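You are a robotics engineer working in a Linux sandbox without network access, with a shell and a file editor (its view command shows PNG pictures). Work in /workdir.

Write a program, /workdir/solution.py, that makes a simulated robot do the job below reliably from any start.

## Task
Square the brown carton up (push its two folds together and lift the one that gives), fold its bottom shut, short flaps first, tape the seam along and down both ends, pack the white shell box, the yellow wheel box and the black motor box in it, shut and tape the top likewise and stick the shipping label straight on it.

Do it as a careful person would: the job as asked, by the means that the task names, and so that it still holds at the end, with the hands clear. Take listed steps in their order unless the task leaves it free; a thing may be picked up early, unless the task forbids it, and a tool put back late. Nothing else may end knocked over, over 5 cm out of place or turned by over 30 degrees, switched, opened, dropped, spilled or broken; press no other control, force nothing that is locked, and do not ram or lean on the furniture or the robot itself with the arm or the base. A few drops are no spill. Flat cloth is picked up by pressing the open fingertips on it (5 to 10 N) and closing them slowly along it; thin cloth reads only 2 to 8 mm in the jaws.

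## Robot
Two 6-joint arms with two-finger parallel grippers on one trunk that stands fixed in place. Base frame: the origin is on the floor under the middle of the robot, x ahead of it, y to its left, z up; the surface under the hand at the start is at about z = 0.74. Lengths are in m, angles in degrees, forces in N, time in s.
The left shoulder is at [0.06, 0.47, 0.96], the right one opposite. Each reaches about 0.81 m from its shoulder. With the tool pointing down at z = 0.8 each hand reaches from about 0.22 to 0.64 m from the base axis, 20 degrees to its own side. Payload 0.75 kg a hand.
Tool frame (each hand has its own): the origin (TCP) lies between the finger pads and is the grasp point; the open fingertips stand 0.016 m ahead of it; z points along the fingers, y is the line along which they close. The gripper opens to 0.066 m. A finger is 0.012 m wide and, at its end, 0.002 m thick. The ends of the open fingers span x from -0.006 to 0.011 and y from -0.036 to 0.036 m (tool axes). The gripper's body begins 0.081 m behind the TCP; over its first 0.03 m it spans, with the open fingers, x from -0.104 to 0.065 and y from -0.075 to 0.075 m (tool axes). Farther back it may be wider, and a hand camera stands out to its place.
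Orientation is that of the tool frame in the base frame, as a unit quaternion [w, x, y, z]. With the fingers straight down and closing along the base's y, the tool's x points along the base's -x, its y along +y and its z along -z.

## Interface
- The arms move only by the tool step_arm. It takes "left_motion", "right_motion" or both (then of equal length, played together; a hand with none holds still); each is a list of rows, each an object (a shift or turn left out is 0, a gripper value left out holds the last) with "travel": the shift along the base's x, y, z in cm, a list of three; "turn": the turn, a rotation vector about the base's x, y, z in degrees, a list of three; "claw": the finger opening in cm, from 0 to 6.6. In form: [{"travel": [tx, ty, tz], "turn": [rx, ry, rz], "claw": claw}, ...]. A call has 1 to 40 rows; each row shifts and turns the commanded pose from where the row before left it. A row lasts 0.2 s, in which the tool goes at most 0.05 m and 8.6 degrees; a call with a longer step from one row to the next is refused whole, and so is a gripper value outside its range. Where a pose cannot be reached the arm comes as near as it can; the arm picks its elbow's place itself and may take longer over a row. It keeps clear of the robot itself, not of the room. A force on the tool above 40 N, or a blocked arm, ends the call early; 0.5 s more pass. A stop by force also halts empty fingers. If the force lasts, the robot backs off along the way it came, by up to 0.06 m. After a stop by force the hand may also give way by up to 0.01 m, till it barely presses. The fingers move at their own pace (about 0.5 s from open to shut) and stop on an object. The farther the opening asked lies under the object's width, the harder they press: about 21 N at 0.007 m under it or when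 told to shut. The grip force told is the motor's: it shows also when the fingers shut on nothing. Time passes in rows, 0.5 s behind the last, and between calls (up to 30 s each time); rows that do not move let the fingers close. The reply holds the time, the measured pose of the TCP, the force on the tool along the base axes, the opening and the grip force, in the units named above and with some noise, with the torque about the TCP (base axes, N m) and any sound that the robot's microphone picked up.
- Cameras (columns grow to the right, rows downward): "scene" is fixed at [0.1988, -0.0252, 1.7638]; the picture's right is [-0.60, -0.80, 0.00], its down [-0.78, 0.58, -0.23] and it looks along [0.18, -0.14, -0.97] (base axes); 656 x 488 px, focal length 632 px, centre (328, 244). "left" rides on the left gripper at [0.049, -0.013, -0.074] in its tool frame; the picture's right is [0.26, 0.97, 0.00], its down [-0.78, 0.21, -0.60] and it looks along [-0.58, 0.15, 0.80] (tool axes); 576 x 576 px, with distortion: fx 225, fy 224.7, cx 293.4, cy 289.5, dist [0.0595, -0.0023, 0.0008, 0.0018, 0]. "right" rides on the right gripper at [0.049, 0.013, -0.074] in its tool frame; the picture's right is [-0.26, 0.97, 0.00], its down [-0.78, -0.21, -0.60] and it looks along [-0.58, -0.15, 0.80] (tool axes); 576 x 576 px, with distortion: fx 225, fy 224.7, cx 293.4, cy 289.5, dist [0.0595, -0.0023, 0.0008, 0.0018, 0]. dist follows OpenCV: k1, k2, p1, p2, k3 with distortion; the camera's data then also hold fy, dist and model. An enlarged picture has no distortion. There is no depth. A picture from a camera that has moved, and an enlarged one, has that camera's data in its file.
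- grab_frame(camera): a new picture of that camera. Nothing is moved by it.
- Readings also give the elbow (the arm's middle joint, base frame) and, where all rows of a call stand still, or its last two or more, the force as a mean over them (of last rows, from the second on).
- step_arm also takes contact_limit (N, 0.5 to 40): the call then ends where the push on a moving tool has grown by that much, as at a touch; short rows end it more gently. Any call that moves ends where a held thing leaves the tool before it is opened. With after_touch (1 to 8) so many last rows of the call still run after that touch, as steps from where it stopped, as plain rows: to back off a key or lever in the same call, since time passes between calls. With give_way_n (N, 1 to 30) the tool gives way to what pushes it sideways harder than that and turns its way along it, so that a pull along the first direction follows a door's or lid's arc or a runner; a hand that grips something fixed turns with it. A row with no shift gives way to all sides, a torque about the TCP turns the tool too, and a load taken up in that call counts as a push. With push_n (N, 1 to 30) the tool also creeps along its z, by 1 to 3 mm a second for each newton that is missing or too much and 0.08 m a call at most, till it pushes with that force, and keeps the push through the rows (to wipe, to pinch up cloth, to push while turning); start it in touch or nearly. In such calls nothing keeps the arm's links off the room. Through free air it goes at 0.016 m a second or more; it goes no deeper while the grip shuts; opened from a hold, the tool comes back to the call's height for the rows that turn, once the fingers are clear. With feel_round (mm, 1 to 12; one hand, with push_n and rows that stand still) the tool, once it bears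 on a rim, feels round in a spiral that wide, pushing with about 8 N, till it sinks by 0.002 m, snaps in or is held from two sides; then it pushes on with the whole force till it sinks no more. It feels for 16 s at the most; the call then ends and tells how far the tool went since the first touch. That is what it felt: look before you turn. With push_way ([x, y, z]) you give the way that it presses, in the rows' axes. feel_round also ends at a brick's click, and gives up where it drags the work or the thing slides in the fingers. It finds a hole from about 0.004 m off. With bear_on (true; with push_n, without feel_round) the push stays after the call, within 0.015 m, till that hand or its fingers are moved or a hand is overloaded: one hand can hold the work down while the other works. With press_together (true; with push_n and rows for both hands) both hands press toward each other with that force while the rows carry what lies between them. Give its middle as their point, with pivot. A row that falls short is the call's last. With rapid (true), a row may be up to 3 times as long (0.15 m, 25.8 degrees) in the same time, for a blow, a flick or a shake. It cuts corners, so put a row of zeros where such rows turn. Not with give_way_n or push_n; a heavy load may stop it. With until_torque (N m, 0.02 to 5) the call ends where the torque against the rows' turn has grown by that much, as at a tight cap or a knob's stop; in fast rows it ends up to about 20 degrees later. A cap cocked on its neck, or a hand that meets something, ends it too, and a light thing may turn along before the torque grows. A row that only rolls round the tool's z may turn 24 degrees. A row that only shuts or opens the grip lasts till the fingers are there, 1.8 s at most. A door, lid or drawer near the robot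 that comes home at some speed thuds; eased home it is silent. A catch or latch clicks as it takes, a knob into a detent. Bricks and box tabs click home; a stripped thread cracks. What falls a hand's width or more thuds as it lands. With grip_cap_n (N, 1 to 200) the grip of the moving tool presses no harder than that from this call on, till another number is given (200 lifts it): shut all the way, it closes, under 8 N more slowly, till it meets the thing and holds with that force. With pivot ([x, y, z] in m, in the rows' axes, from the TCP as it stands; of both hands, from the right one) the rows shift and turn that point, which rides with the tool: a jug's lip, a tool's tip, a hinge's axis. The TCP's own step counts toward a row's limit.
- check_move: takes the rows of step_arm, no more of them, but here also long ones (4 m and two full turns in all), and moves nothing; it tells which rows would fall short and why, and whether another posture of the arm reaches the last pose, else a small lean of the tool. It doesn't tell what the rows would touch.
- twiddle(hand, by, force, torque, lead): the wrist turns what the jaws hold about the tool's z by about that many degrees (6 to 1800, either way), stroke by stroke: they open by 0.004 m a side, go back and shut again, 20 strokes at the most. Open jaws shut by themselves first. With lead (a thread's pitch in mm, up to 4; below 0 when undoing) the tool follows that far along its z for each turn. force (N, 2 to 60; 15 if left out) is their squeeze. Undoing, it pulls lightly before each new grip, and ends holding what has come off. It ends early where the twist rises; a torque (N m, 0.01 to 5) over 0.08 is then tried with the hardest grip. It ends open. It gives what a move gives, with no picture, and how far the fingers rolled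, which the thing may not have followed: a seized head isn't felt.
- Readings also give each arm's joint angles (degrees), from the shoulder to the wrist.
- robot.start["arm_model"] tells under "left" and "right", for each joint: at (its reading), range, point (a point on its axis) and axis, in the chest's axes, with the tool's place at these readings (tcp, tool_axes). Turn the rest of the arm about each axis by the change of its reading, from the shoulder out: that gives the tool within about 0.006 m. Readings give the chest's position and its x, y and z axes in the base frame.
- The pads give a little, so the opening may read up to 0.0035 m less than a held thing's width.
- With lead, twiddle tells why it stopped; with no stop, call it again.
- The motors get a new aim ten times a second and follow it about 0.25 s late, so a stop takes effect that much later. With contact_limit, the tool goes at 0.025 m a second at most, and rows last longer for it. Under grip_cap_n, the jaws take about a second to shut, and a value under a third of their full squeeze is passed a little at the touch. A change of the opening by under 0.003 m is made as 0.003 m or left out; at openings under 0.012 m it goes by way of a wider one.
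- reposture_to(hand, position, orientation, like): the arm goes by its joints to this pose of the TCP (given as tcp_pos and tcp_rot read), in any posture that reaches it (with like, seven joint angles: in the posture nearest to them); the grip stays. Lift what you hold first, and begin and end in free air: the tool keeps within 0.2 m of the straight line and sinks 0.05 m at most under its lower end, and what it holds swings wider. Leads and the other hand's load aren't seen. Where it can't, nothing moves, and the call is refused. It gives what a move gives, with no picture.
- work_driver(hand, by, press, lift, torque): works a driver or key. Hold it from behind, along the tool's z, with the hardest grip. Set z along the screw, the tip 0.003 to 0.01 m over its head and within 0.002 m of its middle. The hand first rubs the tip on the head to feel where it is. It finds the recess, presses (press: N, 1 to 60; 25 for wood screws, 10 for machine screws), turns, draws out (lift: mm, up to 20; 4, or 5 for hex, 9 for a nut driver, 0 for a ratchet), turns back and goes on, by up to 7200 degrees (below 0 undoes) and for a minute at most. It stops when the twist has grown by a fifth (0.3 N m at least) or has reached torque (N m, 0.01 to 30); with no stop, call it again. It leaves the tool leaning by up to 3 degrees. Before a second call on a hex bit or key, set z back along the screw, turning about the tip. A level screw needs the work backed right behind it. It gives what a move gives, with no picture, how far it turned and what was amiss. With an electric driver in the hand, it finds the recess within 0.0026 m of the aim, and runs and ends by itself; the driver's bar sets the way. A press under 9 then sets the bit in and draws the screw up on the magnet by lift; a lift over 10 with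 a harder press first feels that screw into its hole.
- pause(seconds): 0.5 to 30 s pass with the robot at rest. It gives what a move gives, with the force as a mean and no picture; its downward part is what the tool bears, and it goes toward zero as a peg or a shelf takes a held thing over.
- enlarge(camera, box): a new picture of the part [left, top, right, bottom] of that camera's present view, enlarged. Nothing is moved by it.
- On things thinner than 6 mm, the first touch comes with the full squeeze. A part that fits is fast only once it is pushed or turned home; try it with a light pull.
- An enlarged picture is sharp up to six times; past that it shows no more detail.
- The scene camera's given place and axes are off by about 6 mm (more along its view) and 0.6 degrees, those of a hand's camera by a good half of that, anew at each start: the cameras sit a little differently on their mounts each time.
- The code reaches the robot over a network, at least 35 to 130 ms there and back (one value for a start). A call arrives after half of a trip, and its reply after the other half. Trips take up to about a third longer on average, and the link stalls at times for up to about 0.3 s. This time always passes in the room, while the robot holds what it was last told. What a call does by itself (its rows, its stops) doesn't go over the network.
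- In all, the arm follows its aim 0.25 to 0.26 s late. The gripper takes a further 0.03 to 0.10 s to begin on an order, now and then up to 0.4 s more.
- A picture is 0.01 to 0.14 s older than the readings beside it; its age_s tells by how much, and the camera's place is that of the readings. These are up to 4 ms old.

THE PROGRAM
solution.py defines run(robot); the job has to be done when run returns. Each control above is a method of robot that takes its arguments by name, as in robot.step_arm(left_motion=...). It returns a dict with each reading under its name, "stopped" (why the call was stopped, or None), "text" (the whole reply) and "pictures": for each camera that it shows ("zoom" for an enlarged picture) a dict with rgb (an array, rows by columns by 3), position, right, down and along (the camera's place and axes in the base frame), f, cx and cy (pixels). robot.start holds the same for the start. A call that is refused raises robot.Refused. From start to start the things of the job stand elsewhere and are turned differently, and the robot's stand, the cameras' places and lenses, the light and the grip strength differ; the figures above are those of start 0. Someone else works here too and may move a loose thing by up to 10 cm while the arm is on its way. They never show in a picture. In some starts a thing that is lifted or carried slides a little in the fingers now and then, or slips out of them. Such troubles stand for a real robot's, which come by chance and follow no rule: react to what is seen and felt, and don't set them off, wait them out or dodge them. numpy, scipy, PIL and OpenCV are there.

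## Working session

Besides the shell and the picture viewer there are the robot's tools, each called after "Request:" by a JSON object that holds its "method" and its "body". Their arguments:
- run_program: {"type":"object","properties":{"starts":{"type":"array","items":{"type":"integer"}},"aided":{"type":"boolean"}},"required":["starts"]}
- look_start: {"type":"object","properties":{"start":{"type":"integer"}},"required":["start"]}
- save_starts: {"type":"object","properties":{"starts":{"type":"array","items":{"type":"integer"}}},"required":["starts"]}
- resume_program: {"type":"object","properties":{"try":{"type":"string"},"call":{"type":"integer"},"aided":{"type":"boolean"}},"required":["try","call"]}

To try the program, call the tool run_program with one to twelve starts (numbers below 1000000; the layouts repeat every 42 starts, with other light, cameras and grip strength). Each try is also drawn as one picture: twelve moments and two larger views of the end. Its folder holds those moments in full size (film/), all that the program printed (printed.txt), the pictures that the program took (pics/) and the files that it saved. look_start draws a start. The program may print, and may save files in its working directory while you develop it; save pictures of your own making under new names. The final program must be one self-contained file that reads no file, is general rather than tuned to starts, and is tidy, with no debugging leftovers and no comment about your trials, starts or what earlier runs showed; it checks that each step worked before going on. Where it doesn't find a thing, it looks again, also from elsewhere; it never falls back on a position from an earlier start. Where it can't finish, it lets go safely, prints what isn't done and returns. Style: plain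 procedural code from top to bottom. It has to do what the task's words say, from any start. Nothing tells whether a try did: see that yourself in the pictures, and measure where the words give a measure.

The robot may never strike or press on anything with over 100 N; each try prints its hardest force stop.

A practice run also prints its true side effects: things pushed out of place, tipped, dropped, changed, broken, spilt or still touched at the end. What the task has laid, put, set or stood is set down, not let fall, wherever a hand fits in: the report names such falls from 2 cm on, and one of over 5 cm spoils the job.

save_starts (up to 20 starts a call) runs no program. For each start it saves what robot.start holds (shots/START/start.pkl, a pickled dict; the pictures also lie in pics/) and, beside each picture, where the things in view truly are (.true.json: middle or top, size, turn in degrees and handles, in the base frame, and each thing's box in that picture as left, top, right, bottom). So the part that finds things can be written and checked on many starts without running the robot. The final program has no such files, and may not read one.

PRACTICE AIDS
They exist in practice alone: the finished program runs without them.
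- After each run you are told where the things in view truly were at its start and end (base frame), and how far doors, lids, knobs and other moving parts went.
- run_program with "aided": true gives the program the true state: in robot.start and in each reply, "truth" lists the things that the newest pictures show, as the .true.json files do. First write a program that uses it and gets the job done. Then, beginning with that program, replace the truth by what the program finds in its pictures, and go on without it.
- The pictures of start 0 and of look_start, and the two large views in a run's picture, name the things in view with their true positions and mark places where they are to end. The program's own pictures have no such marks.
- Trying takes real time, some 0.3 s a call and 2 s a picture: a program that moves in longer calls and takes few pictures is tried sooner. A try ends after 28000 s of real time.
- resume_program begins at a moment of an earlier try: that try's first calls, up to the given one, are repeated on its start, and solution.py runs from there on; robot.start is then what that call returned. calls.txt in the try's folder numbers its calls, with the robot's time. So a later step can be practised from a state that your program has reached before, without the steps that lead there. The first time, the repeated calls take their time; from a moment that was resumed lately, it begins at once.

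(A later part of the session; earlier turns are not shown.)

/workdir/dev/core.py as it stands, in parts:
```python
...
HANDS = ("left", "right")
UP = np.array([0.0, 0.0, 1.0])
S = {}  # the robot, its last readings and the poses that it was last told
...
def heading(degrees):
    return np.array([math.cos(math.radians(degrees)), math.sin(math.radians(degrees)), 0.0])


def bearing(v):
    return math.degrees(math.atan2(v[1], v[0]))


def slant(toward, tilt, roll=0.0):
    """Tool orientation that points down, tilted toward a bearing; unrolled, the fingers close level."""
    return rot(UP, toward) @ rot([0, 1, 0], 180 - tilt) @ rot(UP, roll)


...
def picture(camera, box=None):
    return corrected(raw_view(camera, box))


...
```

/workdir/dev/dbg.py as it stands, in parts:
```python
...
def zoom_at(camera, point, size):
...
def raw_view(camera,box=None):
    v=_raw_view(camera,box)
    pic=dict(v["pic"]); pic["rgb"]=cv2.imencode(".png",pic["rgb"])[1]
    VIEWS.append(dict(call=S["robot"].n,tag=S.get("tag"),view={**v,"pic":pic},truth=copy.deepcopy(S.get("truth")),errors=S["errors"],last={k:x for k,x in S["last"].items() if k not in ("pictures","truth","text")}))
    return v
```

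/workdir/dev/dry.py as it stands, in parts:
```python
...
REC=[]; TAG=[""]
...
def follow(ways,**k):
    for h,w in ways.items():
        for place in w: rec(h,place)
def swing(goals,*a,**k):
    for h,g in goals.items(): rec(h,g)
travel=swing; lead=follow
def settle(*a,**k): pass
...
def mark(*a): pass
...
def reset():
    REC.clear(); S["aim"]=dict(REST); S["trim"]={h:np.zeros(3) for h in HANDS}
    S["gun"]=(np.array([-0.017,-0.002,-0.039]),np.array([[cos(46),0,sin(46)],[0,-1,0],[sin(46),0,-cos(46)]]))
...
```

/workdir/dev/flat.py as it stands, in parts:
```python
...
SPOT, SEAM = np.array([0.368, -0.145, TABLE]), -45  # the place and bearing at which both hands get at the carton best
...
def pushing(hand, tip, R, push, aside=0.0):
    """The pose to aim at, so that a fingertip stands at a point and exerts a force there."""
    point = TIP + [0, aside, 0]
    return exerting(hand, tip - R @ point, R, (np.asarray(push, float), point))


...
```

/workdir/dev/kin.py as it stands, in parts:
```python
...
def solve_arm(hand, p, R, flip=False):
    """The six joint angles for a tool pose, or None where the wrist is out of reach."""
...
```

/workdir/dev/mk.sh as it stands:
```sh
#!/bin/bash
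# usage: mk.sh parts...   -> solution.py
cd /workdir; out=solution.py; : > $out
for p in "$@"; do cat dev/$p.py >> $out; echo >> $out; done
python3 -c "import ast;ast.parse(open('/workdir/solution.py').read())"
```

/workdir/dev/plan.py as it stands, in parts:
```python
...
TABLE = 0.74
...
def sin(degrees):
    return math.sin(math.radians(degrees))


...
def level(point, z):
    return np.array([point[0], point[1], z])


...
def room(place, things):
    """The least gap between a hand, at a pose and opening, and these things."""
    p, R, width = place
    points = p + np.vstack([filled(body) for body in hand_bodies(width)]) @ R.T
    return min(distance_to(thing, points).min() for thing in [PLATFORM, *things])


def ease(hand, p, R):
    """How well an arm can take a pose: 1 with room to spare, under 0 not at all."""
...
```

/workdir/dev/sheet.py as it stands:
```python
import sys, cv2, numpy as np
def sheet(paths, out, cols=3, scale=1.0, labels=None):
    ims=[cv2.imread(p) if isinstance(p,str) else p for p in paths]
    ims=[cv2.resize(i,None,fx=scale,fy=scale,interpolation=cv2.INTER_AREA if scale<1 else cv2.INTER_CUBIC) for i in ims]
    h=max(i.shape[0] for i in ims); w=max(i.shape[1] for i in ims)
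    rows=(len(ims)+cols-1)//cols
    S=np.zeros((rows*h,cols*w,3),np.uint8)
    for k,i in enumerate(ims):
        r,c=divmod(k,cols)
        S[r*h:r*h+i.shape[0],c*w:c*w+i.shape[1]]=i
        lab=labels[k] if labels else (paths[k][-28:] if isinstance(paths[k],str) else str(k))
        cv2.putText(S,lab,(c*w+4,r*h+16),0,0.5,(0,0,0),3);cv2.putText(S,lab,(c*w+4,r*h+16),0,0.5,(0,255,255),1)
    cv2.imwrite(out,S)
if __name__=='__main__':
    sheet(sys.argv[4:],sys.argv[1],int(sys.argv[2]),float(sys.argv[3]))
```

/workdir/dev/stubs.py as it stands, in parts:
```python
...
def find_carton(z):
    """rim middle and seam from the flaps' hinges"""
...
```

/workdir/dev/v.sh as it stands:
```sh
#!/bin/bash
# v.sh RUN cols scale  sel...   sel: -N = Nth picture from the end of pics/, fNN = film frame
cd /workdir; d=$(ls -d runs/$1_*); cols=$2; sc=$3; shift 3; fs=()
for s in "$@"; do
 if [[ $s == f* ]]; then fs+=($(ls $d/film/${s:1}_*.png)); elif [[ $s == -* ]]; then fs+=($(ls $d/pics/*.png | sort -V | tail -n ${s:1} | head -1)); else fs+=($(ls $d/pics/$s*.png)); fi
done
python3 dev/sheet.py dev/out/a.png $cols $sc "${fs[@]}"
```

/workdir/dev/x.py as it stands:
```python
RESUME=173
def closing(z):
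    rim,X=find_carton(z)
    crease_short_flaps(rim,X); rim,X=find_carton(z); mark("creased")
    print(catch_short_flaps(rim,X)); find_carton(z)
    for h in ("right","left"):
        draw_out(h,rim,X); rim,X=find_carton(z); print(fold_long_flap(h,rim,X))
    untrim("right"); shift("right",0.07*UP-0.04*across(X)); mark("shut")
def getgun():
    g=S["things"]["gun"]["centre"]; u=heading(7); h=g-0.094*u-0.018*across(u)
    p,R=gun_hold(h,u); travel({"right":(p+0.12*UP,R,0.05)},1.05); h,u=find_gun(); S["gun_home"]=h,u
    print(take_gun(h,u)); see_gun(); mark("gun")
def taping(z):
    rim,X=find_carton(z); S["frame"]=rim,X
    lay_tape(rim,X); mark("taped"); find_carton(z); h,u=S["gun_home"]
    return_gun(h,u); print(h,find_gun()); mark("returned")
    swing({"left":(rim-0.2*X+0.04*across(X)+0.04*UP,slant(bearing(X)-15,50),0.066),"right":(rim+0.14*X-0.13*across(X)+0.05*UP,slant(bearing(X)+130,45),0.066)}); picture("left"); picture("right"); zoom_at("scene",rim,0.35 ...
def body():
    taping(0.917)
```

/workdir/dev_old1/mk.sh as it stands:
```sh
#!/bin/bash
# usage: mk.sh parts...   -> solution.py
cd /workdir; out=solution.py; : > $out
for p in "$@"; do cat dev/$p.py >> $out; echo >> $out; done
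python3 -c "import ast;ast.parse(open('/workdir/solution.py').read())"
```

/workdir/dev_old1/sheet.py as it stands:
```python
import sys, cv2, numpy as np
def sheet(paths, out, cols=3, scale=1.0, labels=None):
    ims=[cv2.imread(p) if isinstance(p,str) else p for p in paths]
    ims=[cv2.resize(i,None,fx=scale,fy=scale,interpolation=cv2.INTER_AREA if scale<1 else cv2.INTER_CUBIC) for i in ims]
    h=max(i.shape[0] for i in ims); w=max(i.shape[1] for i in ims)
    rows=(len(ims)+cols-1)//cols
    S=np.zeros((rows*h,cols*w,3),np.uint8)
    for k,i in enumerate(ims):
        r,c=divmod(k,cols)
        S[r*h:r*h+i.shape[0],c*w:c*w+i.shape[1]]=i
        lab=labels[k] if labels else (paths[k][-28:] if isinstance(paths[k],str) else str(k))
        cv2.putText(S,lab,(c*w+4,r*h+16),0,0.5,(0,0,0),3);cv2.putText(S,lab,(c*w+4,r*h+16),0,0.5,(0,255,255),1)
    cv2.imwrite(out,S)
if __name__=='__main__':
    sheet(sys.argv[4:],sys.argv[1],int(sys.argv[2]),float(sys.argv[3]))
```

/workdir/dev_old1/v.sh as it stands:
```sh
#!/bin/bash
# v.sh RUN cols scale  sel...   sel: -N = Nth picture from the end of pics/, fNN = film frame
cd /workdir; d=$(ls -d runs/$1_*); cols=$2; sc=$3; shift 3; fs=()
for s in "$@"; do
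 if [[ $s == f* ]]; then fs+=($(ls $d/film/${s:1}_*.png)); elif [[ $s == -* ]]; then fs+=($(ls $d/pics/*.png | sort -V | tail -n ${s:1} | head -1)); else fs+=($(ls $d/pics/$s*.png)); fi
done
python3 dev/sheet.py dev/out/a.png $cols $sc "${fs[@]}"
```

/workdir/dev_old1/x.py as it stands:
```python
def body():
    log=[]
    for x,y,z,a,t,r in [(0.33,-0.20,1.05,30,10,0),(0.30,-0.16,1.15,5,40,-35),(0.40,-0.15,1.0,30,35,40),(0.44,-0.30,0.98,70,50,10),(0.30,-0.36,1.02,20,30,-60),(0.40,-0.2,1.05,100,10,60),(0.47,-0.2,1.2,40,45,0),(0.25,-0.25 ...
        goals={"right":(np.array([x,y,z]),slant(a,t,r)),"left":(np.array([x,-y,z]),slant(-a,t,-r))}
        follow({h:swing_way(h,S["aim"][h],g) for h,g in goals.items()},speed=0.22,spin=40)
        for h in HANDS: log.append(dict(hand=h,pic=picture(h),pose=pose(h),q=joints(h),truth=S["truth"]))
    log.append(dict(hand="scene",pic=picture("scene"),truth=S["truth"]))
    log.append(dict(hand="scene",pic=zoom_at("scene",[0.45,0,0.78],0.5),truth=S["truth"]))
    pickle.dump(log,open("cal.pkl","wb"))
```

```bash
cd /workdir && cat > dev/flip.py <<'E'


def clasping(middle, seam, pitch, roll, gap=0.0, squeeze=0.0):
    """Both hands with their open fingertips on the carton's end walls."""
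    ways = {}
    for hand, inward, sense in (("left", seam, 1), ("right", -seam, -1)):
        tip = middle - (0.1135 + 0.007 * sin(pitch) + gap) * inward
        ways[hand] = pushing(hand, tip, slant(bearing(inward), 90 - pitch, sense * roll), squeeze * inward + 0.4 * UP)
    return ways


def both(*stages):
    return {hand: [stage[hand] for stage in stages] for hand in HANDS}


def turn_over(middle, seam):
    """Clasps the carton by its ends, lifts it, rolls it over and sets it down on its bottom."""
    start, end, aloft = level(middle, TABLE + 0.102), level(SPOT, TABLE + 0.075), np.array([0.34, -0.03, 0.95])
    over = ROLL
    travel({hand: (*place, 0.06) for hand, place in clasping(start + 0.02 * UP, seam, 50, over, 0.03).items()}, 1.05)
    swing(clasping(start, seam, 50, over, 0.012))
    st("near")
    follow(both(clasping(start, seam, 50, over), clasping(start, seam, 50, over, 0, 8)), speed=0.04)
    st("clasp"); mark("clasp")
    stages = [(start + 0.05 * UP, seam, 45, over), (level(start, 0.95), seam, 30, over), (aloft, heading(-80), 10, over), (aloft, heading(-90), 0, over)]
    stages += [(aloft, heading(-90), 0, over * share) for share in (0.75, 0.5, 0.25, 0)]
    stages += [(aloft, heading(-80), 15, 0), (level(end, 0.93), heading(-60), 35, 0), (end + 0.05 * UP, heading(SEAM), 50, 0), (end + 0.012 * UP, heading(SEAM), 52, 0)]
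    for stage in stages:
        follow(both(clasping(*stage, 0, 8)), speed=0.08, spin=25)
        see("brown carton"); st("%.0f,%.0f" % stage[2:])
    settle(*HANDS)
    follow(both(clasping(end - 0.003 * UP, heading(SEAM), 52, 0, 0, 6)), speed=0.04)
    st("down")
    follow(both(clasping(end, heading(SEAM), 52, 0), clasping(end, heading(SEAM), 52, 0, 0.025)), speed=0.04)
    follow(both(clasping(end + 0.14 * UP, heading(SEAM), 52, 0, 0.04)))
E
cat > dev/t.py <<'E'
exec(open('/workdir/dev/dry.py').read().split('if __name__')[0]); exec(open('/workdir/dev/flip.py').read())
def st(*a):pass
def see(*a):pass
for ROLL in (180,-180):
    reset(); turn_over(np.array([0.361,-0.132,0.9]),heading(-40.5)); print(ROLL)
    for h in HANDS:
        for t,hh,p,R in REC:
            if hh==h: print(h[0],p,solve_arm(h,p,R).round(),"%.2f"%ease(h,p,R),"%.3f"%room((p,R,0.06),[]))
E
python3 dev/t.py
```

```text
180
l [ 0.24  -0.029  0.875] [  79.   25.  101.  -52.   31. -101.] 1.00 0.044
l [ 0.254 -0.041  0.855] [  77.   30.   98.  -53.   29. -101.] 1.00 0.032
l [ 0.263 -0.048  0.855] [  76.   31.   95.  -51.   29. -104.] 1.00 0.032
l [ 0.269 -0.052  0.862] [  76.   31.   95.  -52.   29. -104.] 1.00 0.036
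l [ 0.269 -0.05   0.91 ] [  77.   25.   96.  -56.   31. -101.] 1.00 0.072
l [ 0.267 -0.048  0.963] [ 80.  20. 102. -85.  34. -74.] 1.00 0.088
l [0.317 0.095 0.957] [ 39.  13. 134. 129.  57.  25.] 1.00 0.098
l [0.338 0.096 0.952] [ 32.  24. 125. 118.  75.  26.] 1.00 0.129
l [0.338 0.096 0.952] [ 32.  24. 125. 118.  75.  71.] 1.00 0.091
l [0.338 0.096 0.952] [ 32.  24. 125. 118.  75. 116.] 1.00 0.109
l [0.338 0.096 0.952] [ 32.  24. 125. 118.  75. 161.] 0.57 0.119
l [0.338 0.096 0.952] [  32.   24.  125.  118.   75. -154.] 1.00 0.129
l [0.317 0.095 0.959] [  39.   10.  133.  124.   50. -149.] 1.00 0.122
l [ 0.305 -0.035  0.946] [ 66.  18. 106. -91.   5.  95.] -0.47 0.105
l [ 0.282 -0.057  0.885] [ 73.  29.  93. -43.  27.  62.] 1.00 0.055
l [ 0.283 -0.058  0.848] [ 73.  33.  92. -44.  25.  64.] 0.85 0.025
l [ 0.281 -0.057  0.831] [ 73.  35.  93. -47.  23.  68.] 0.76 0.014
l [ 0.277 -0.054  0.828] [ 73.  35.  93. -46.  24.  67.] 0.79 0.010
l [ 0.259 -0.037  0.828] [ 75.  32.  99. -52.  23.  74.] 0.73 0.001
l [ 0.249 -0.026  0.968] [ 76.  16.  95. -30.  39.  49.] 1.00 0.128
r [ 0.482 -0.235  0.875] [16. 46. 63. 33. 95. 52.] 1.00 0.272
r [ 0.468 -0.223  0.855] [18. 46. 68. 33. 90. 51.] 1.00 0.256
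r [ 0.459 -0.216  0.855] [19. 45. 70. 34. 89. 52.] 1.00 0.247
r [ 0.452 -0.206  0.856] [20. 45. 70. 35. 89. 52.] 1.00 0.240
r [ 0.453 -0.207  0.905] [19. 43. 66. 39. 98. 54.] 1.00 0.249
r [ 0.455 -0.209  0.96 ] [ 16.  46.  57.  51. 112.  60.] 0.60 0.271
r [ 0.36  -0.154  0.955] [ 20.  21. 119.  91.  77.  41.] 1.00 0.165
r [ 0.338 -0.156  0.951] [ 22.  21. 131. 109.  80.  25.] 1.00 0.129
r [ 0.338 -0.156  0.951] [ 22.  21. 131. 109.  80.  70.] 1.00 0.091
r [ 0.338 -0.156  0.951] [ 22.  21. 131. 109.  80. 115.] 1.00 0.109
r [ 0.338 -0.156  0.951] [ 22.  21. 131. 109.  80. 160.] 0.65 0.119
r [ 0.338 -0.156  0.951] [  22.   21.  131.  109.   80. -155.] 1.00 0.129
r [ 0.36  -0.154  0.957] [  21.   19.  118.   87.   73. -135.] 1.00 0.171
r [ 0.429 -0.25   0.942] [  10.   29.   90.   51.   90. -125.] 1.00 0.236
r [ 0.453 -0.227  0.879] [  17.   40.   75.   36.   89. -127.] 1.00 0.242
r [ 0.452 -0.227  0.841] [  18.   42.   77.   35.   83. -129.] 1.00 0.239
r [ 0.454 -0.229  0.826] [  17.   44.   77.   34.   81. -130.] 1.00 0.240
r [ 0.459 -0.236  0.828] [  17.   43.   77.   33.   81. -130.] 1.00 0.246
r [ 0.477 -0.254  0.828] [  14.   46.   73.   32.   84. -130.] 1.00 0.263
r [ 0.487 -0.264  0.968] [  13.   38.   59.   32.  103. -120.] 1.00 0.302
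-180
l [ 0.24  -0.029  0.875] [  79.   25.  101.  -52.   31. -101.] 1.00 0.044
l [ 0.254 -0.041  0.855] [  77.   30.   98.  -53.   29. -101.] 1.00 0.032
l [ 0.263 -0.048  0.855] [  76.   31.   95.  -51.   29. -104.] 1.00 0.032
l [ 0.269 -0.052  0.862] [  76.   31.   95.  -52.   29. -104.] 1.00 0.036
l [ 0.269 -0.05   0.91 ] [  77.   25.   96.  -56.   31. -101.] 1.00 0.072
l [ 0.267 -0.048  0.963] [ 80.  20. 102. -85.  34. -74.] 1.00 0.088
l [0.317 0.095 0.957] [ 39.  13. 134. 129.  57.  25.] 1.00 0.098
l [0.338 0.096 0.952] [ 32.  24. 125. 118.  75.  26.] 1.00 0.129
l [0.338 0.096 0.952] [ 32.  24. 125. 118.  75. -19.] 1.00 0.119
l [0.338 0.096 0.952] [ 32.  24. 125. 118.  75. -64.] 1.00 0.127
l [0.338 0.096 0.952] [  32.   24.  125.  118.   75. -109.] 1.00 0.124
l [0.338 0.096 0.952] [  32.   24.  125.  118.   75. -154.] 1.00 0.129
l [0.317 0.095 0.959] [  39.   10.  133.  124.   50. -149.] 1.00 0.122
l [ 0.305 -0.035  0.946] [ 66.  18. 106. -91.   5.  95.] -0.47 0.105
l [ 0.282 -0.057  0.885] [ 73.  29.  93. -43.  27.  62.] 1.00 0.055
l [ 0.283 -0.058  0.848] [ 73.  33.  92. -44.  25.  64.] 0.85 0.025
l [ 0.281 -0.057  0.831] [ 73.  35.  93. -47.  23.  68.] 0.76 0.014
l [ 0.277 -0.054  0.828] [ 73.  35.  93. -46.  24.  67.] 0.79 0.010
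l [ 0.259 -0.037  0.828] [ 75.  32.  99. -52.  23.  74.] 0.73 0.001
l [ 0.249 -0.026  0.968] [ 76.  16.  95. -30.  39.  49.] 1.00 0.128
r [ 0.482 -0.235  0.875] [16. 46. 63. 33. 95. 52.] 1.00 0.272
r [ 0.468 -0.223  0.855] [18. 46. 68. 33. 90. 51.] 1.00 0.256
r [ 0.459 -0.216  0.855] [19. 45. 70. 34. 89. 52.] 1.00 0.247
r [ 0.452 -0.206  0.856] [20. 45. 70. 35. 89. 52.] 1.00 0.240
r [ 0.453 -0.207  0.905] [19. 43. 66. 39. 98. 54.] 1.00 0.249
r [ 0.455 -0.209  0.96 ] [ 16.  46.  57.  51. 112.  60.] 0.60 0.271
r [ 0.36  -0.154  0.955] [ 20.  21. 119.  91.  77.  41.] 1.00 0.165
r [ 0.338 -0.156  0.951] [ 22.  21. 131. 109.  80.  25.] 1.00 0.129
r [ 0.338 -0.156  0.951] [ 22.  21. 131. 109.  80. -20.] 1.00 0.119
r [ 0.338 -0.156  0.951] [ 22.  21. 131. 109.  80. -65.] 1.00 0.126
r [ 0.338 -0.156  0.951] [  22.   21.  131.  109.   80. -110.] 1.00 0.124
r [ 0.338 -0.156  0.951] [  22.   21.  131.  109.   80. -155.] 1.00 0.129
r [ 0.36  -0.154  0.957] [  21.   19.  118.   87.   73. -135.] 1.00 0.171
r [ 0.429 -0.25   0.942] [  10.   29.   90.   51.   90. -125.] 1.00 0.236
r [ 0.453 -0.227  0.879] [  17.   40.   75.   36.   89. -127.] 1.00 0.242
r [ 0.452 -0.227  0.841] [  18.   42.   77.   35.   83. -129.] 1.00 0.239
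r [ 0.454 -0.229  0.826] [  17.   44.   77.   34.   81. -130.] 1.00 0.240
r [ 0.459 -0.236  0.828] [  17.   43.   77.   33.   81. -130.] 1.00 0.246
r [ 0.477 -0.254  0.828] [  14.   46.   73.   32.   84. -130.] 1.00 0.263
r [ 0.487 -0.264  0.968] [  13.   38.   59.   32.  103. -120.] 1.00 0.302
```

```bash
cd /workdir && cat > dev/flip.py <<'E'


def clasping(middle, seam, pitch, roll, gap=0.0, squeeze=0.0):
    """The carton between the hands: the left one's shut fingertips are its pivot, the right one's open ones roll it."""
    R = {"left": slant(-38, 90 - max(pitch, 25)), "right": slant(bearing(-seam), 90 - pitch, roll)}
    inward = {"left": seam, "right": -seam}
    return {hand: pushing(hand, middle - (0.1135 + 0.007 * sin(pitch) + gap) * inward[hand], R[hand],
                          squeeze * inward[hand] + 0.4 * UP) for hand in HANDS}


def both(*stages):
    return {hand: [stage[hand] for stage in stages] for hand in HANDS}


def turn_over(middle, seam):
    """Clasps the carton by its ends, lifts it, rolls it over and sets it down on its bottom."""
    start, end, aloft = level(middle, TABLE + 0.102), level(SPOT, TABLE + 0.077), np.array([0.335, -0.13, 0.945])
    above = clasping(start + 0.02 * UP, seam, 50, 180, 0.03)
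    travel({"left": (*above["left"], 0.0), "right": (*above["right"], 0.06)}, 1.05)
    swing(clasping(start, seam, 50, 180, 0.012))
    st("near")
    follow(both(clasping(start, seam, 50, 180), clasping(start, seam, 50, 180, 0, 8)), speed=0.04)
    st("clasp"); mark("clasp")
    stages = [(start + 0.04 * UP, seam, 45, 180), (aloft, heading(-55), 25, 180)]
    stages += [(aloft, heading(-65), 0, roll) for roll in (180, 135, 90, 45, 0)]
    stages += [(aloft, heading(-58), 25, 0), (end + 0.06 * UP, heading(SEAM), 48, 0), (end + 0.012 * UP, heading(SEAM), 54, 0)]
    for stage in stages:
        follow(both(clasping(*stage, 0, 8)), speed=0.08, spin=25)
        see("brown carton"); st("%.0f,%.0f" % stage[2:])
    follow(both(clasping(end - 0.005 * UP, heading(SEAM), 54, 0, 0, 6)), speed=0.04)
    st("down")
    follow(both(clasping(end, heading(SEAM), 54, 0), clasping(end + 0.005 * UP, heading(SEAM), 54, 0, 0.015),
                clasping(end + 0.14 * UP, heading(SEAM), 54, 0, 0.035)), speed=0.06)
E
cat > dev/t.py <<'E'
exec(open('/workdir/dev/dry.py').read().split('if __name__')[0]); exec(open('/workdir/dev/flip.py').read())
def st(*a):pass
def see(*a):pass
reset(); turn_over(np.array([0.361,-0.132,0.9]),heading(-40.5))
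for h in HANDS:
    for t,hh,p,R in REC:
        if hh==h: print(h[0],p,solve_arm(h,p,R).round(),"%.2f"%ease(h,p,R),"%.3f"%room((p,R,0.06),[]))
E
python3 dev/t.py
```

```text
l [ 0.24  -0.029  0.875] [ 79.  26. 100. -52.  33.  81.] 1.00 0.045
l [ 0.253 -0.041  0.855] [ 78.  30.  97. -53.  31.  81.] 1.00 0.025
l [ 0.263 -0.049  0.855] [ 77.  32.  94. -51.  31.  79.] 1.00 0.025
l [ 0.269 -0.052  0.862] [ 76.  32.  94. -52.  31.  79.] 1.00 0.029
l [ 0.268 -0.051  0.9  ] [ 78.  27.  95. -58.  33.  83.] 1.00 0.060
l [ 0.259 -0.029  0.958] [ 82.  19. 109. -98.  39. 121.] 1.00 0.085
l [ 0.276 -0.023  0.958] [  79.   18.  110. -101.   37.  123.] 1.00 0.086
l [ 0.276 -0.023  0.958] [  79.   18.  110. -101.   37.  123.] 1.00 0.086
l [ 0.276 -0.023  0.958] [  79.   18.  110. -101.   37.  123.] 1.00 0.086
l [ 0.276 -0.023  0.958] [  79.   18.  110. -101.   37.  123.] 1.00 0.086
l [ 0.276 -0.023  0.958] [  79.   18.  110. -101.   37.  123.] 1.00 0.086
l [ 0.264 -0.026  0.958] [ 81.  19. 110. -99.  39. 122.] 1.00 0.085
l [ 0.281 -0.058  0.896] [ 76.  29.  91. -49.  33.  74.] 1.00 0.061
l [ 0.282 -0.059  0.85 ] [ 74.  35.  88. -42.  32.  67.] 1.00 0.027
l [ 0.281 -0.059  0.831] [ 74.  37.  89. -44.  31.  70.] 1.00 0.011
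l [ 0.276 -0.055  0.831] [ 75.  36.  89. -43.  31.  69.] 1.00 0.009
l [ 0.266 -0.045  0.836] [ 76.  34.  93. -44.  31.  72.] 1.00 0.012
l [ 0.252 -0.03   0.971] [ 77.  19.  89. -31.  47.  55.] 1.00 0.133
r [ 0.482 -0.235  0.875] [16. 46. 63. 33. 95. 52.] 1.00 0.272
r [ 0.468 -0.223  0.855] [18. 46. 68. 33. 90. 51.] 1.00 0.256
r [ 0.459 -0.216  0.855] [19. 45. 70. 34. 89. 52.] 1.00 0.247
r [ 0.452 -0.206  0.856] [20. 45. 70. 35. 89. 52.] 1.00 0.240
r [ 0.453 -0.207  0.895] [19. 44. 66. 39. 97. 54.] 1.00 0.246
r [ 0.406 -0.231  0.954] [11. 30. 90. 57. 97. 52.] 1.00 0.221
r [ 0.386 -0.243  0.945] [  7.  35. 104.  75. 102.  39.] 1.00 0.193
r [ 0.386 -0.243  0.945] [  7.  35. 104.  75. 102.  -6.] 1.00 0.190
r [ 0.386 -0.243  0.945] [  7.  35. 104.  75. 102. -51.] 1.00 0.190
r [ 0.386 -0.243  0.945] [  7.  35. 104.  75. 102. -96.] 1.00 0.189
r [ 0.386 -0.243  0.945] [   7.   35.  104.   75.  102. -141.] 1.00 0.193
r [ 0.4   -0.235  0.954] [  11.   28.   95.   58.   94. -128.] 1.00 0.216
r [ 0.453 -0.227  0.891] [  17.   40.   74.   37.   91. -126.] 1.00 0.245
r [ 0.452 -0.226  0.843] [  18.   41.   78.   33.   82. -128.] 1.00 0.238
r [ 0.454 -0.229  0.826] [  18.   43.   78.   33.   80. -129.] 1.00 0.240
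r [ 0.459 -0.236  0.83 ] [  17.   42.   78.   32.   80. -129.] 1.00 0.245
r [ 0.47  -0.246  0.835] [  16.   43.   75.   31.   82. -129.] 1.00 0.256
r [ 0.484 -0.26   0.97 ] [  14.   36.   61.   31.  102. -120.] 1.00 0.299
```

```bash
cd /workdir && cp dev/x.py dev/x_close.py && cat > dev/x.py <<'E'
RESUME=232
FLAPS_SHOWN=["left wall","left top flap","right top flap","front top flap","back top flap"]
def body():
    rim,X=find_carton(0.917)
    turn_over(rim,X); mark("flipped")
    find_carton(0.841); zoom_at("scene",rim,0.4)
E
bash dev/mk.sh core kin plan close cal boxes flat tape flip dbg gundbg stubs x
```

```text
(no output)
```

Request:
{"method": "resume_program", "body": {"try": "077_start2", "call": 232, "aided": true}}

```text
start 2: the program ran to its end; ended at 453 s after 23 calls; force stops 2, the hardest at 40 N; side effects: sold shell is still touched; sold wheels is still touched; sold motor is still touched; picture: runs/078_start2/film.png
truly, at the start (base frame, m): brown carton middle [0.361, -0.221, 0.742], turned -95.0 degrees; white shell box middle [0.459, -0.053, 0.774], turned -176.0 degrees; brown carton inside top [0.317, -0.217, 0.818], turned -95.0 degrees; yellow wheel box middle [0.319, -0.005, 0.755], turned -122.0 degrees; black motor box middle [0.43, 0.104, 0.758], turned 174.0 degrees; shipping label middle [0.535, 0.117, 0.815], turned -91.0 degrees; brown carton back top flap middle [0.435, -0.379, 0.751], turned to 0.0 degrees (shut 90.0, open 0.0); brown carton back wall middle [0.347, -0.37, 0.751], turned to 178.0 degrees (shut 90.0, open 0.0); brown carton back bottom flap middle [0.259, -0.362, 0.751], turned to 0.0 degrees (shut 90.0, open 0.0); brown carton front top flap middle [0.45, -0.23, 0.742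], turned to 0.0 degrees (shut 90.0, open 0.0); brown carton left top flap middle [0.449, -0.194, 0.748], turned to 0.0 degrees (shut 90.0, open 0.0); red tape gun middle [0.439, -0.599, 0.769], turned 7.0 degrees; brown carton left wall middle [0.365, -0.186, 0.748], turned to 2.0 degrees (shut 90.0, open 0.0); brown carton left bottom flap middle [0.28, -0.178, 0.748], turned to 0.0 degrees (shut 90.0, open 0.0); label feeder middle [0.573, 0.116, 0.777], turned -91.0 degrees; brown carton front bottom flap middle [0.273, -0.213, 0.742], turned to 0.0 degrees (shut 90.0, open 0.0)
truly, at the end (base frame, m): brown carton middle [0.426, -0.058, 0.866], turned 150.0 degrees; white shell box middle [0.064, 0.262, 0.867], turned 1.0 degrees; brown carton inside top [0.387, -0.125, 0.911], turned 150.0 degrees; yellow wheel box middle [0.106, 0.173, 0.848], turned 1.0 degrees; black motor box middle [-0.03, 0.162, 0.851], turned -3.0 degrees; shipping label middle [0.535, 0.117, 0.815], turned -91.0 degrees; brown carton right bottom flap middle [0.325, -0.087, 0.913], turned to 89.9 degrees (shut 90.0, open 0.0); brown carton left bottom flap middle [0.451, -0.163, 0.913], turned to 89.9 degrees (shut 90.0, open 0.0); brown carton right wall middle [0.291, -0.069, 0.866], turned to 90.7 degrees (shut 90.0, open 0.0); brown carton left wall middle [0.484, -0.182, 0.866], turned to 90.7 degrees (shut 90.0, open 0.0); brown carton back bottom flap middle [0.369, -0.159, 0.917], turned to 89.9 degrees (shut 90.0, open 0.0); brown carton front bottom flap middle [0.407, -0.091, 0.917], turned to 90.2 degrees (shut 90.0, open 0.0); brown carton back wall middle [0.35, -0.192, 0.866], turned to 89.3 degrees (shut 90.0, open 0.0); brown carton right top flap middle [0.292,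 -0.069, 0.782], turned to 0.0 degrees (shut 90.0, open 0.0); brown carton left top flap middle [0.484, -0.182, 0.782], turned to -0.0 degrees (shut 90.0, open 0.0); brown carton back top flap middle [0.35, -0.192, 0.778], turned to -0.1 degrees (shut 90.0, open 0.0)
truly, parts that move: brown carton back top flap turns from 90 (shut) to 0 (open) degrees: 0 at the start, -7.8 to 6.6 on the way, -0.1 at the end; brown carton back wall turns from 90 (shut) to 0 (open) degrees: 178 at the start, 89.3 to 178 on the way, 89.3 at the end; brown carton back bottom flap turns from 90 (shut) to 0 (open) degrees: 0 at the start, 0 to 90.3 on the way, 89.9 at the end; brown carton front top flap turns from 90 (shut) to 0 (open) degrees: 0 at the start, 0 to 1.2 on the way, 1.1 at the end; brown carton left top flap turns from 90 (shut) to 0 (open) degrees: 0 at the start, 0 to 0 on the way, -0 at the end; brown carton left wall turns from 90 (shut) to 0 (open) degrees: 2 at the start, 2 to 90.7 on the way, 90.7 at the end; brown carton left bottom flap turns from 90 (shut) to 0 (open) degrees: 0 at the start, 0 to 90 on the way, 89.9 at the end; brown carton front bottom flap turns from 90 (shut) to 0 (open) degrees: 0 at the start, 0 to 90.3 on the way, 90.2 at the end
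restored 077 call 232
   carton 0.361 -0.132 z=0.915 brg -40.5 b=90 f=90 l=90 r=90 th [90.7, 90.7] spread 0.0040
near      l e=[ 1 -1  0] F=[-1  3  1] r e=[0 0 1] F=[-2 -2 -2] | c=0.410,-0.073,0.866 y=140 t=90 lw=91 rt=0 bt=1
clasp     l e=[-5  1 -2] F=[-7  8  0] r e=[  6 -10  -5] F=[12 -3 -2] | c=0.404,-0.067,0.866 y=139 t=90 lw=91 rt=0 bt=1
## MARK clasp call 240 t=424.0
45,180    l e=[ -4   2 -10] F=[-3 -6 -2] r e=[ 5 -8 -4] F=[ 4 -3 -5] | c=0.404,-0.067,0.866 y=139 t=90 lw=91 rt=0 bt=1
25,180    l e=[ 0  1 -6] F=[ 2 -7 -2] r e=[ 0  0 -4] F=[ 7  3 -3] | c=0.396,-0.076,0.866 y=131 t=90 lw=91 rt=0 bt=1
0,180     l e=[-1  1 -7] F=[ 1 -7 -4] r e=[0 0 1] F=[1 1 2] | c=0.396,-0.076,0.866 y=131 t=90 lw=91 rt=0 bt=1
0,135     l e=[-1  1 -7] F=[ 0 -6 -2] r e=[ 0 -1  4] F=[ 0 -1 14] | c=0.405,-0.068,0.867 y=132 t=90 lw=91 rt=0 bt=-8
0,90      l e=[ 0  2 -7] F=[ 1 -5 -2] r e=[-1 -1  1] F=[0 0 3] | c=0.413,-0.052,0.866 y=137 t=90 lw=91 rt=0 bt=-0
0,45      l e=[ 0  2 -6] F=[ 0 -4 -2] r e=[-1 -2  0] F=[ 0 -1  0] | c=0.418,-0.042,0.866 y=141 t=90 lw=91 rt=0 bt=-0
0,0       l e=[ 0  2 -6] F=[ 0 -4 -3] r e=[-1 -1  0] F=[0 0 1] | c=0.418,-0.041,0.866 y=142 t=90 lw=91 rt=0 bt=-0
25,0      l e=[-1  1 -2] F=[-1  7  1] r e=[ 0  0 -3] F=[ 1  0 -4] | c=0.418,-0.041,0.866 y=142 t=90 lw=91 rt=0 bt=-0
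48,0      l e=[-4 -8 32] F=[-9 13 20] r e=[ 4 -4  4] F=[-5 -5  3] | c=0.422,-0.054,0.866 y=146 t=90 lw=91 rt=0 bt=3
  !! call 250 stopped in row 3 (left hand): the force on the tool passed its limit at 40 N (the readings are from after the stop); the commanded pose is now the measured one
54,0      l e=[0 0 0] F=[ 0 -5  3] r e=[0 0 0] F=[-4 -3 -1] | c=0.419,-0.062,0.866 y=149 t=90 lw=91 rt=0 bt=7
  !! call 251 stopped in row 13 (left hand): the force on the tool passed its limit at 40 N (the readings are from after the stop); the commanded pose is now the measured one
down      l e=[0 0 0] F=[-1  3  1] r e=[0 0 0] F=[-4 -1  0] | c=0.420,-0.061,0.866 y=149 t=90 lw=91 rt=0 bt=1
## MARK flipped call 252 t=452.7
   carton 0.383 -0.126 z=0.819 brg -30.7 b=-0 l=-0 r=0 th [90.7, 90.7] spread 0.0040
## END call 255
```

```bash
cd /workdir && ls runs/078_start2/film runs/078_start2/pics | tail -40 | tr '\n' ' '; bash dev/v.sh 078 3 0.7 f02 f03 f04 f05 f06 f07
```

```text
runs/078_start2/film: 00_329s.png 01_347s.png 02_365s.png 03_365s.png 04_384s.png 05_406s.png 06_410s.png 07_431s.png 08_453s.png 09_453s.png 10_453s.png 11_453s.png  runs/078_start2/pics: 275_right.json 275_right.png 276_scene.json 276_scene.png 297_scene.json 297_scene.png 298_scene.json 298_scene.png 299_zoom.json 299_zoom.png 
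```

View /workdir/dev/out/a.png

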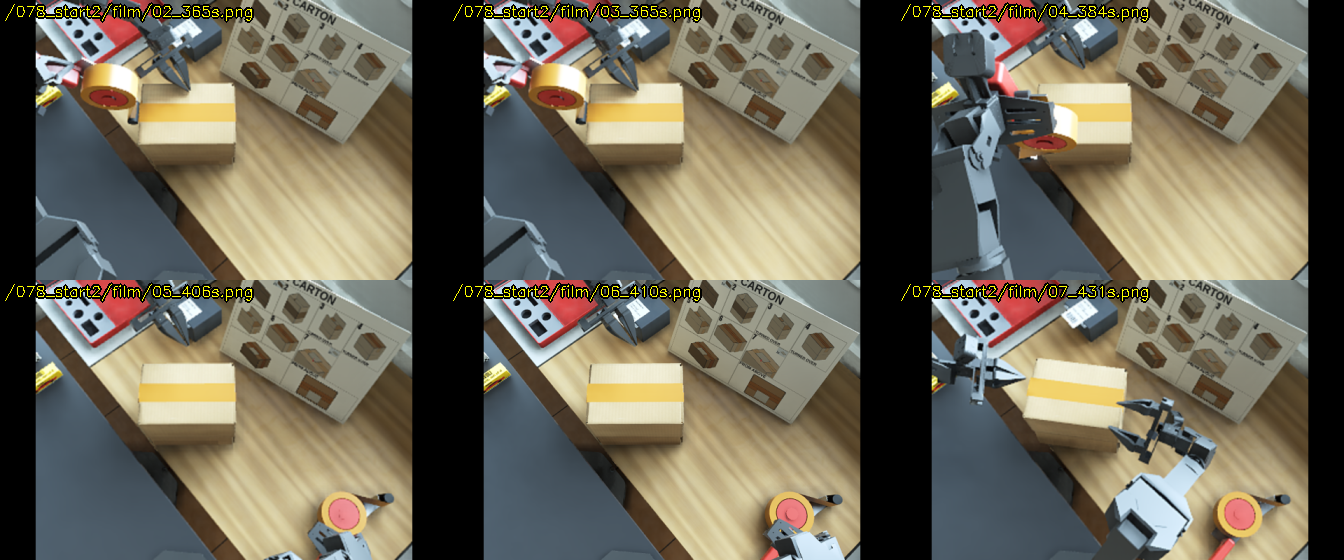

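```bash
cd /workdir && cat > dev/x.py <<'E'
RESUME=240
FLAPS_SHOWN=[]
def body():
    see("brown carton")
    start,X=np.array([0.355,-0.127,0.842]),heading(-40.5)
    start=np.array([0.361,-0.132,0.842])
    zoom_at("scene",start+0.05*UP,0.45); picture("left"); picture("right"); raw_view("scene")
    for pitch,dz,F in ((50,0.01,8),(50,0.02,8),(50,0,8),(50,0,14),(50,0.02,14),(50,0,8),(35,0,8),(35,0.02,8),(35,0,8)):
        follow(both(clasping(start+dz*UP,X,pitch,180,0,F)),speed=0.03); st("%d %d %d"%(pitch,dz*1000,F))
E
bash dev/mk.sh core kin plan close cal boxes flat tape flip dbg gundbg stubs x
```

```text
(no output)
```

Request:
{"method": "resume_program", "body": {"try": "078_start2", "call": 240, "aided": true}}

```text
start 2: the program ran to its end; ended at 437 s after 14 calls; force stops 0; side effects: parcel right is still touched; parcel left is still touched; sold shell is still touched; sold wheels is still touched; sold motor is still touched; picture: runs/079_start2/film.png
truly, at the start (base frame, m): brown carton middle [0.361, -0.221, 0.742], turned -95.0 degrees; white shell box middle [0.459, -0.053, 0.774], turned -176.0 degrees; brown carton inside top [0.317, -0.217, 0.818], turned -95.0 degrees; yellow wheel box middle [0.319, -0.005, 0.755], turned -122.0 degrees; black motor box middle [0.43, 0.104, 0.758], turned 174.0 degrees; shipping label middle [0.535, 0.117, 0.815], turned -91.0 degrees; brown carton back top flap middle [0.435, -0.379, 0.751], turned to 0.0 degrees (shut 90.0, open 0.0); brown carton back wall middle [0.347, -0.37, 0.751], turned to 178.0 degrees (shut 90.0, open 0.0); brown carton back bottom flap middle [0.259, -0.362, 0.751], turned to 0.0 degrees (shut 90.0, open 0.0); brown carton front top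 flap middle [0.45, -0.23, 0.742], turned to 0.0 degrees (shut 90.0, open 0.0); brown carton left top flap middle [0.449, -0.194, 0.748], turned to 0.0 degrees (shut 90.0, open 0.0); red tape gun middle [0.439, -0.599, 0.769], turned 7.0 degrees; brown carton left wall middle [0.365, -0.186, 0.748], turned to 2.0 degrees (shut 90.0, open 0.0); brown carton left bottom flap middle [0.28, -0.178, 0.748], turned to 0.0 degrees (shut 90.0, open 0.0); label feeder middle [0.573, 0.116, 0.777], turned -91.0 degrees; brown carton front bottom flap middle [0.273, -0.213, 0.742], turned to 0.0 degrees (shut 90.0, open 0.0)
truly, at the end (base frame, m): brown carton middle [0.409, -0.067, 0.866], turned 139.0 degrees; white shell box middle [0.064, 0.262, 0.867], turned 1.0 degrees; brown carton inside top [0.359, -0.125, 0.911], turned 139.0 degrees; yellow wheel box middle [0.106, 0.173, 0.848], turned 1.0 degrees; shipping label middle [0.535, 0.117, 0.815], turned -91.0 degrees; brown carton right wall middle [0.275, -0.053, 0.866], turned to 90.7 degrees (shut 90.0, open 0.0); brown carton left wall middle [0.445, -0.199, 0.866], turned to 90.7 degrees (shut 90.0, open 0.0); brown carton left top flap middle [0.445, -0.199, 0.782], turned to -0.0 degrees (shut 90.0, open 0.0); brown carton right top flap middle [0.275, -0.053, 0.782], turned to 0.0 degrees (shut 90.0, open 0.0); brown carton right bottom flap middle [0.304, -0.078, 0.913], turned to 89.9 degrees (shut 90.0, open 0.0); brown carton left bottom flap middle [0.415, -0.174, 0.913], turned to 89.9 degrees (shut 90.0, open 0.0); brown carton back bottom flap middle [0.335, -0.156, 0.917], turned to 90.0 degrees (shut 90.0, open 0.0); brown carton back wall middle [0.31, -0.185, 0.866], turned to 89.3 degrees (shut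 90.0, open 0.0); brown carton front bottom flap middle [0.384, -0.096, 0.917], turned to 90.2 degrees (shut 90.0, open 0.0); brown carton back top flap middle [0.311, -0.184, 0.778], turned to 1.0 degrees (shut 90.0, open 0.0); brown carton front top flap middle [0.409, -0.068, 0.778], turned to 1.1 degrees (shut 90.0, open 0.0)
truly, parts that move: brown carton back top flap turns from 90 (shut) to 0 (open) degrees: 0 at the start, 0 to 1 on the way, 1 at the end; brown carton back wall turns from 90 (shut) to 0 (open) degrees: 178 at the start, 89.3 to 178 on the way, 89.3 at the end; brown carton back bottom flap turns from 90 (shut) to 0 (open) degrees: 0 at the start, 0 to 90.1 on the way, 90 at the end; brown carton front top flap turns from 90 (shut) to 0 (open) degrees: 0 at the start, 0 to 1.1 on the way, 1.1 at the end; brown carton left top flap turns from 90 (shut) to 0 (open) degrees: 0 at the start, 0 to 0 on the way, -0 at the end; brown carton left wall turns from 90 (shut) to 0 (open) degrees: 2 at the start, 2 to 90.7 on the way, 90.7 at the end; brown carton left bottom flap turns from 90 (shut) to 0 (open) degrees: 0 at the start, 0 to 90 on the way, 89.9 at the end; brown carton front bottom flap turns from 90 (shut) to 0 (open) degrees: 0 at the start, 0 to 90.3 on the way, 90.2 at the end
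restored 078 call 240
50 10 8   l e=[ -6   1 -10] F=[-6  3 -4] r e=[  6 -10  -5] F=[ 7 -4 -4] | c=0.404,-0.067,0.866 y=139 t=90
50 20 8   l e=[-5  1 -9] F=[-5  3 -5] r e=[  6 -10  -5] F=[ 5 -4 -4] | c=0.404,-0.067,0.866 y=139 t=90
50 0 8    l e=[-6  0 -3] F=[-4  1  3] r e=[ 7 -9  3] F=[ 7 -4  2] | c=0.404,-0.067,0.866 y=139 t=90
50 0 14   l e=[-10   2  -8] F=[-12  14  -1] r e=[ 12 -17   1] F=[11 -9  2] | c=0.405,-0.067,0.866 y=139 t=90
50 20 14  l e=[ -9   3 -15] F=[-8  9 -5] r e=[ 13 -16  -4] F=[ 9 -8 -4] | c=0.404,-0.068,0.866 y=139 t=90
50 0 8    l e=[-6  0 -2] F=[-4  3  2] r e=[ 7 -9  3] F=[ 4 -2  2] | c=0.404,-0.067,0.866 y=139 t=90
35 0 8    l e=[-6  0 -3] F=[-4  2  2] r e=[ 7 -7  4] F=[-5 -6  1] | c=0.404,-0.067,0.866 y=140 t=90
35 20 8   l e=[ -6   2 -11] F=[-3  3 -3] r e=[ 5 -7 -4] F=[ 3 -3 -4] | c=0.403,-0.066,0.866 y=140 t=90
35 0 8    l e=[-7 -1 -3] F=[-4  2  1] r e=[ 5 -8  1] F=[-2 -6  2] | c=0.404,-0.067,0.866 y=139 t=90
## END call 254
```

```bash
cd /workdir && ls runs/079_start2/pics/*.png; bash dev/v.sh 079 3 0.9 -4 -3 -2
```

```text
runs/079_start2/pics/286_scene.png
runs/079_start2/pics/287_zoom.png
runs/079_start2/pics/288_left.png
runs/079_start2/pics/289_right.png
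runs/079_start2/pics/290_scene.png
```

View /workdir/dev/out/a.png

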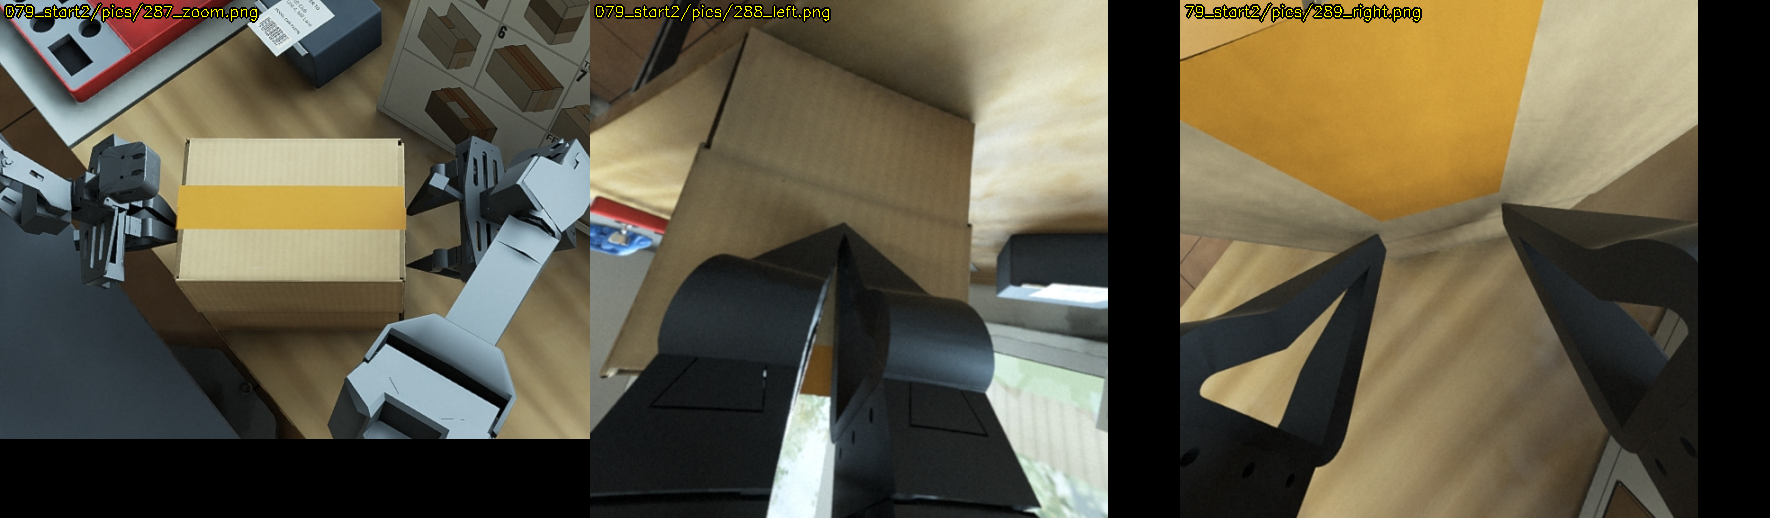

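```bash
cd /workdir && cat > dev/x.py <<'E'
RESUME=240
FLAPS_SHOWN=[]
def body():
    start,X=np.array([0.358,-0.129,0.892]),heading(-40.5)
    def cl(dz,pl,pr,rl,rr,F,gap=0):
        return {"left":pushing("left",start+dz*UP-(0.1135+gap)*X,slant(bearing(X),90-pl,rl),F*X),"right":pushing("right",start+dz*UP+(0.1135+gap)*X,slant(bearing(-X),90-pr,rr),-F*X)}
    def z():
        raw_view("scene"); return [(t["name"][13:15],t["centre"][2]) for t in S["truth"] if t["name"] in ("brown carton left bottom flap","brown carton right bottom flap")]
    follow(both(cl(0,35,35,0,180,0,0.02)),claw={"right":0.0})
    for c in ((22,22,0,180),(10,14,0,180),(0,14,0,180),(30,30,90,90),(45,45,90,90)):
        swing(cl(0,*c,0,0.02)); follow(both(cl(0,*c,0,0.003),cl(0,*c,9),cl(0.02,*c,9)),speed=0.03); print(c,z()); st("")
        follow(both(cl(0,*c,9),cl(0,*c,0,0.02)),speed=0.03)
E
bash dev/mk.sh core kin plan close cal boxes flat tape flip dbg gundbg stubs x
```

```text
(no output)
```

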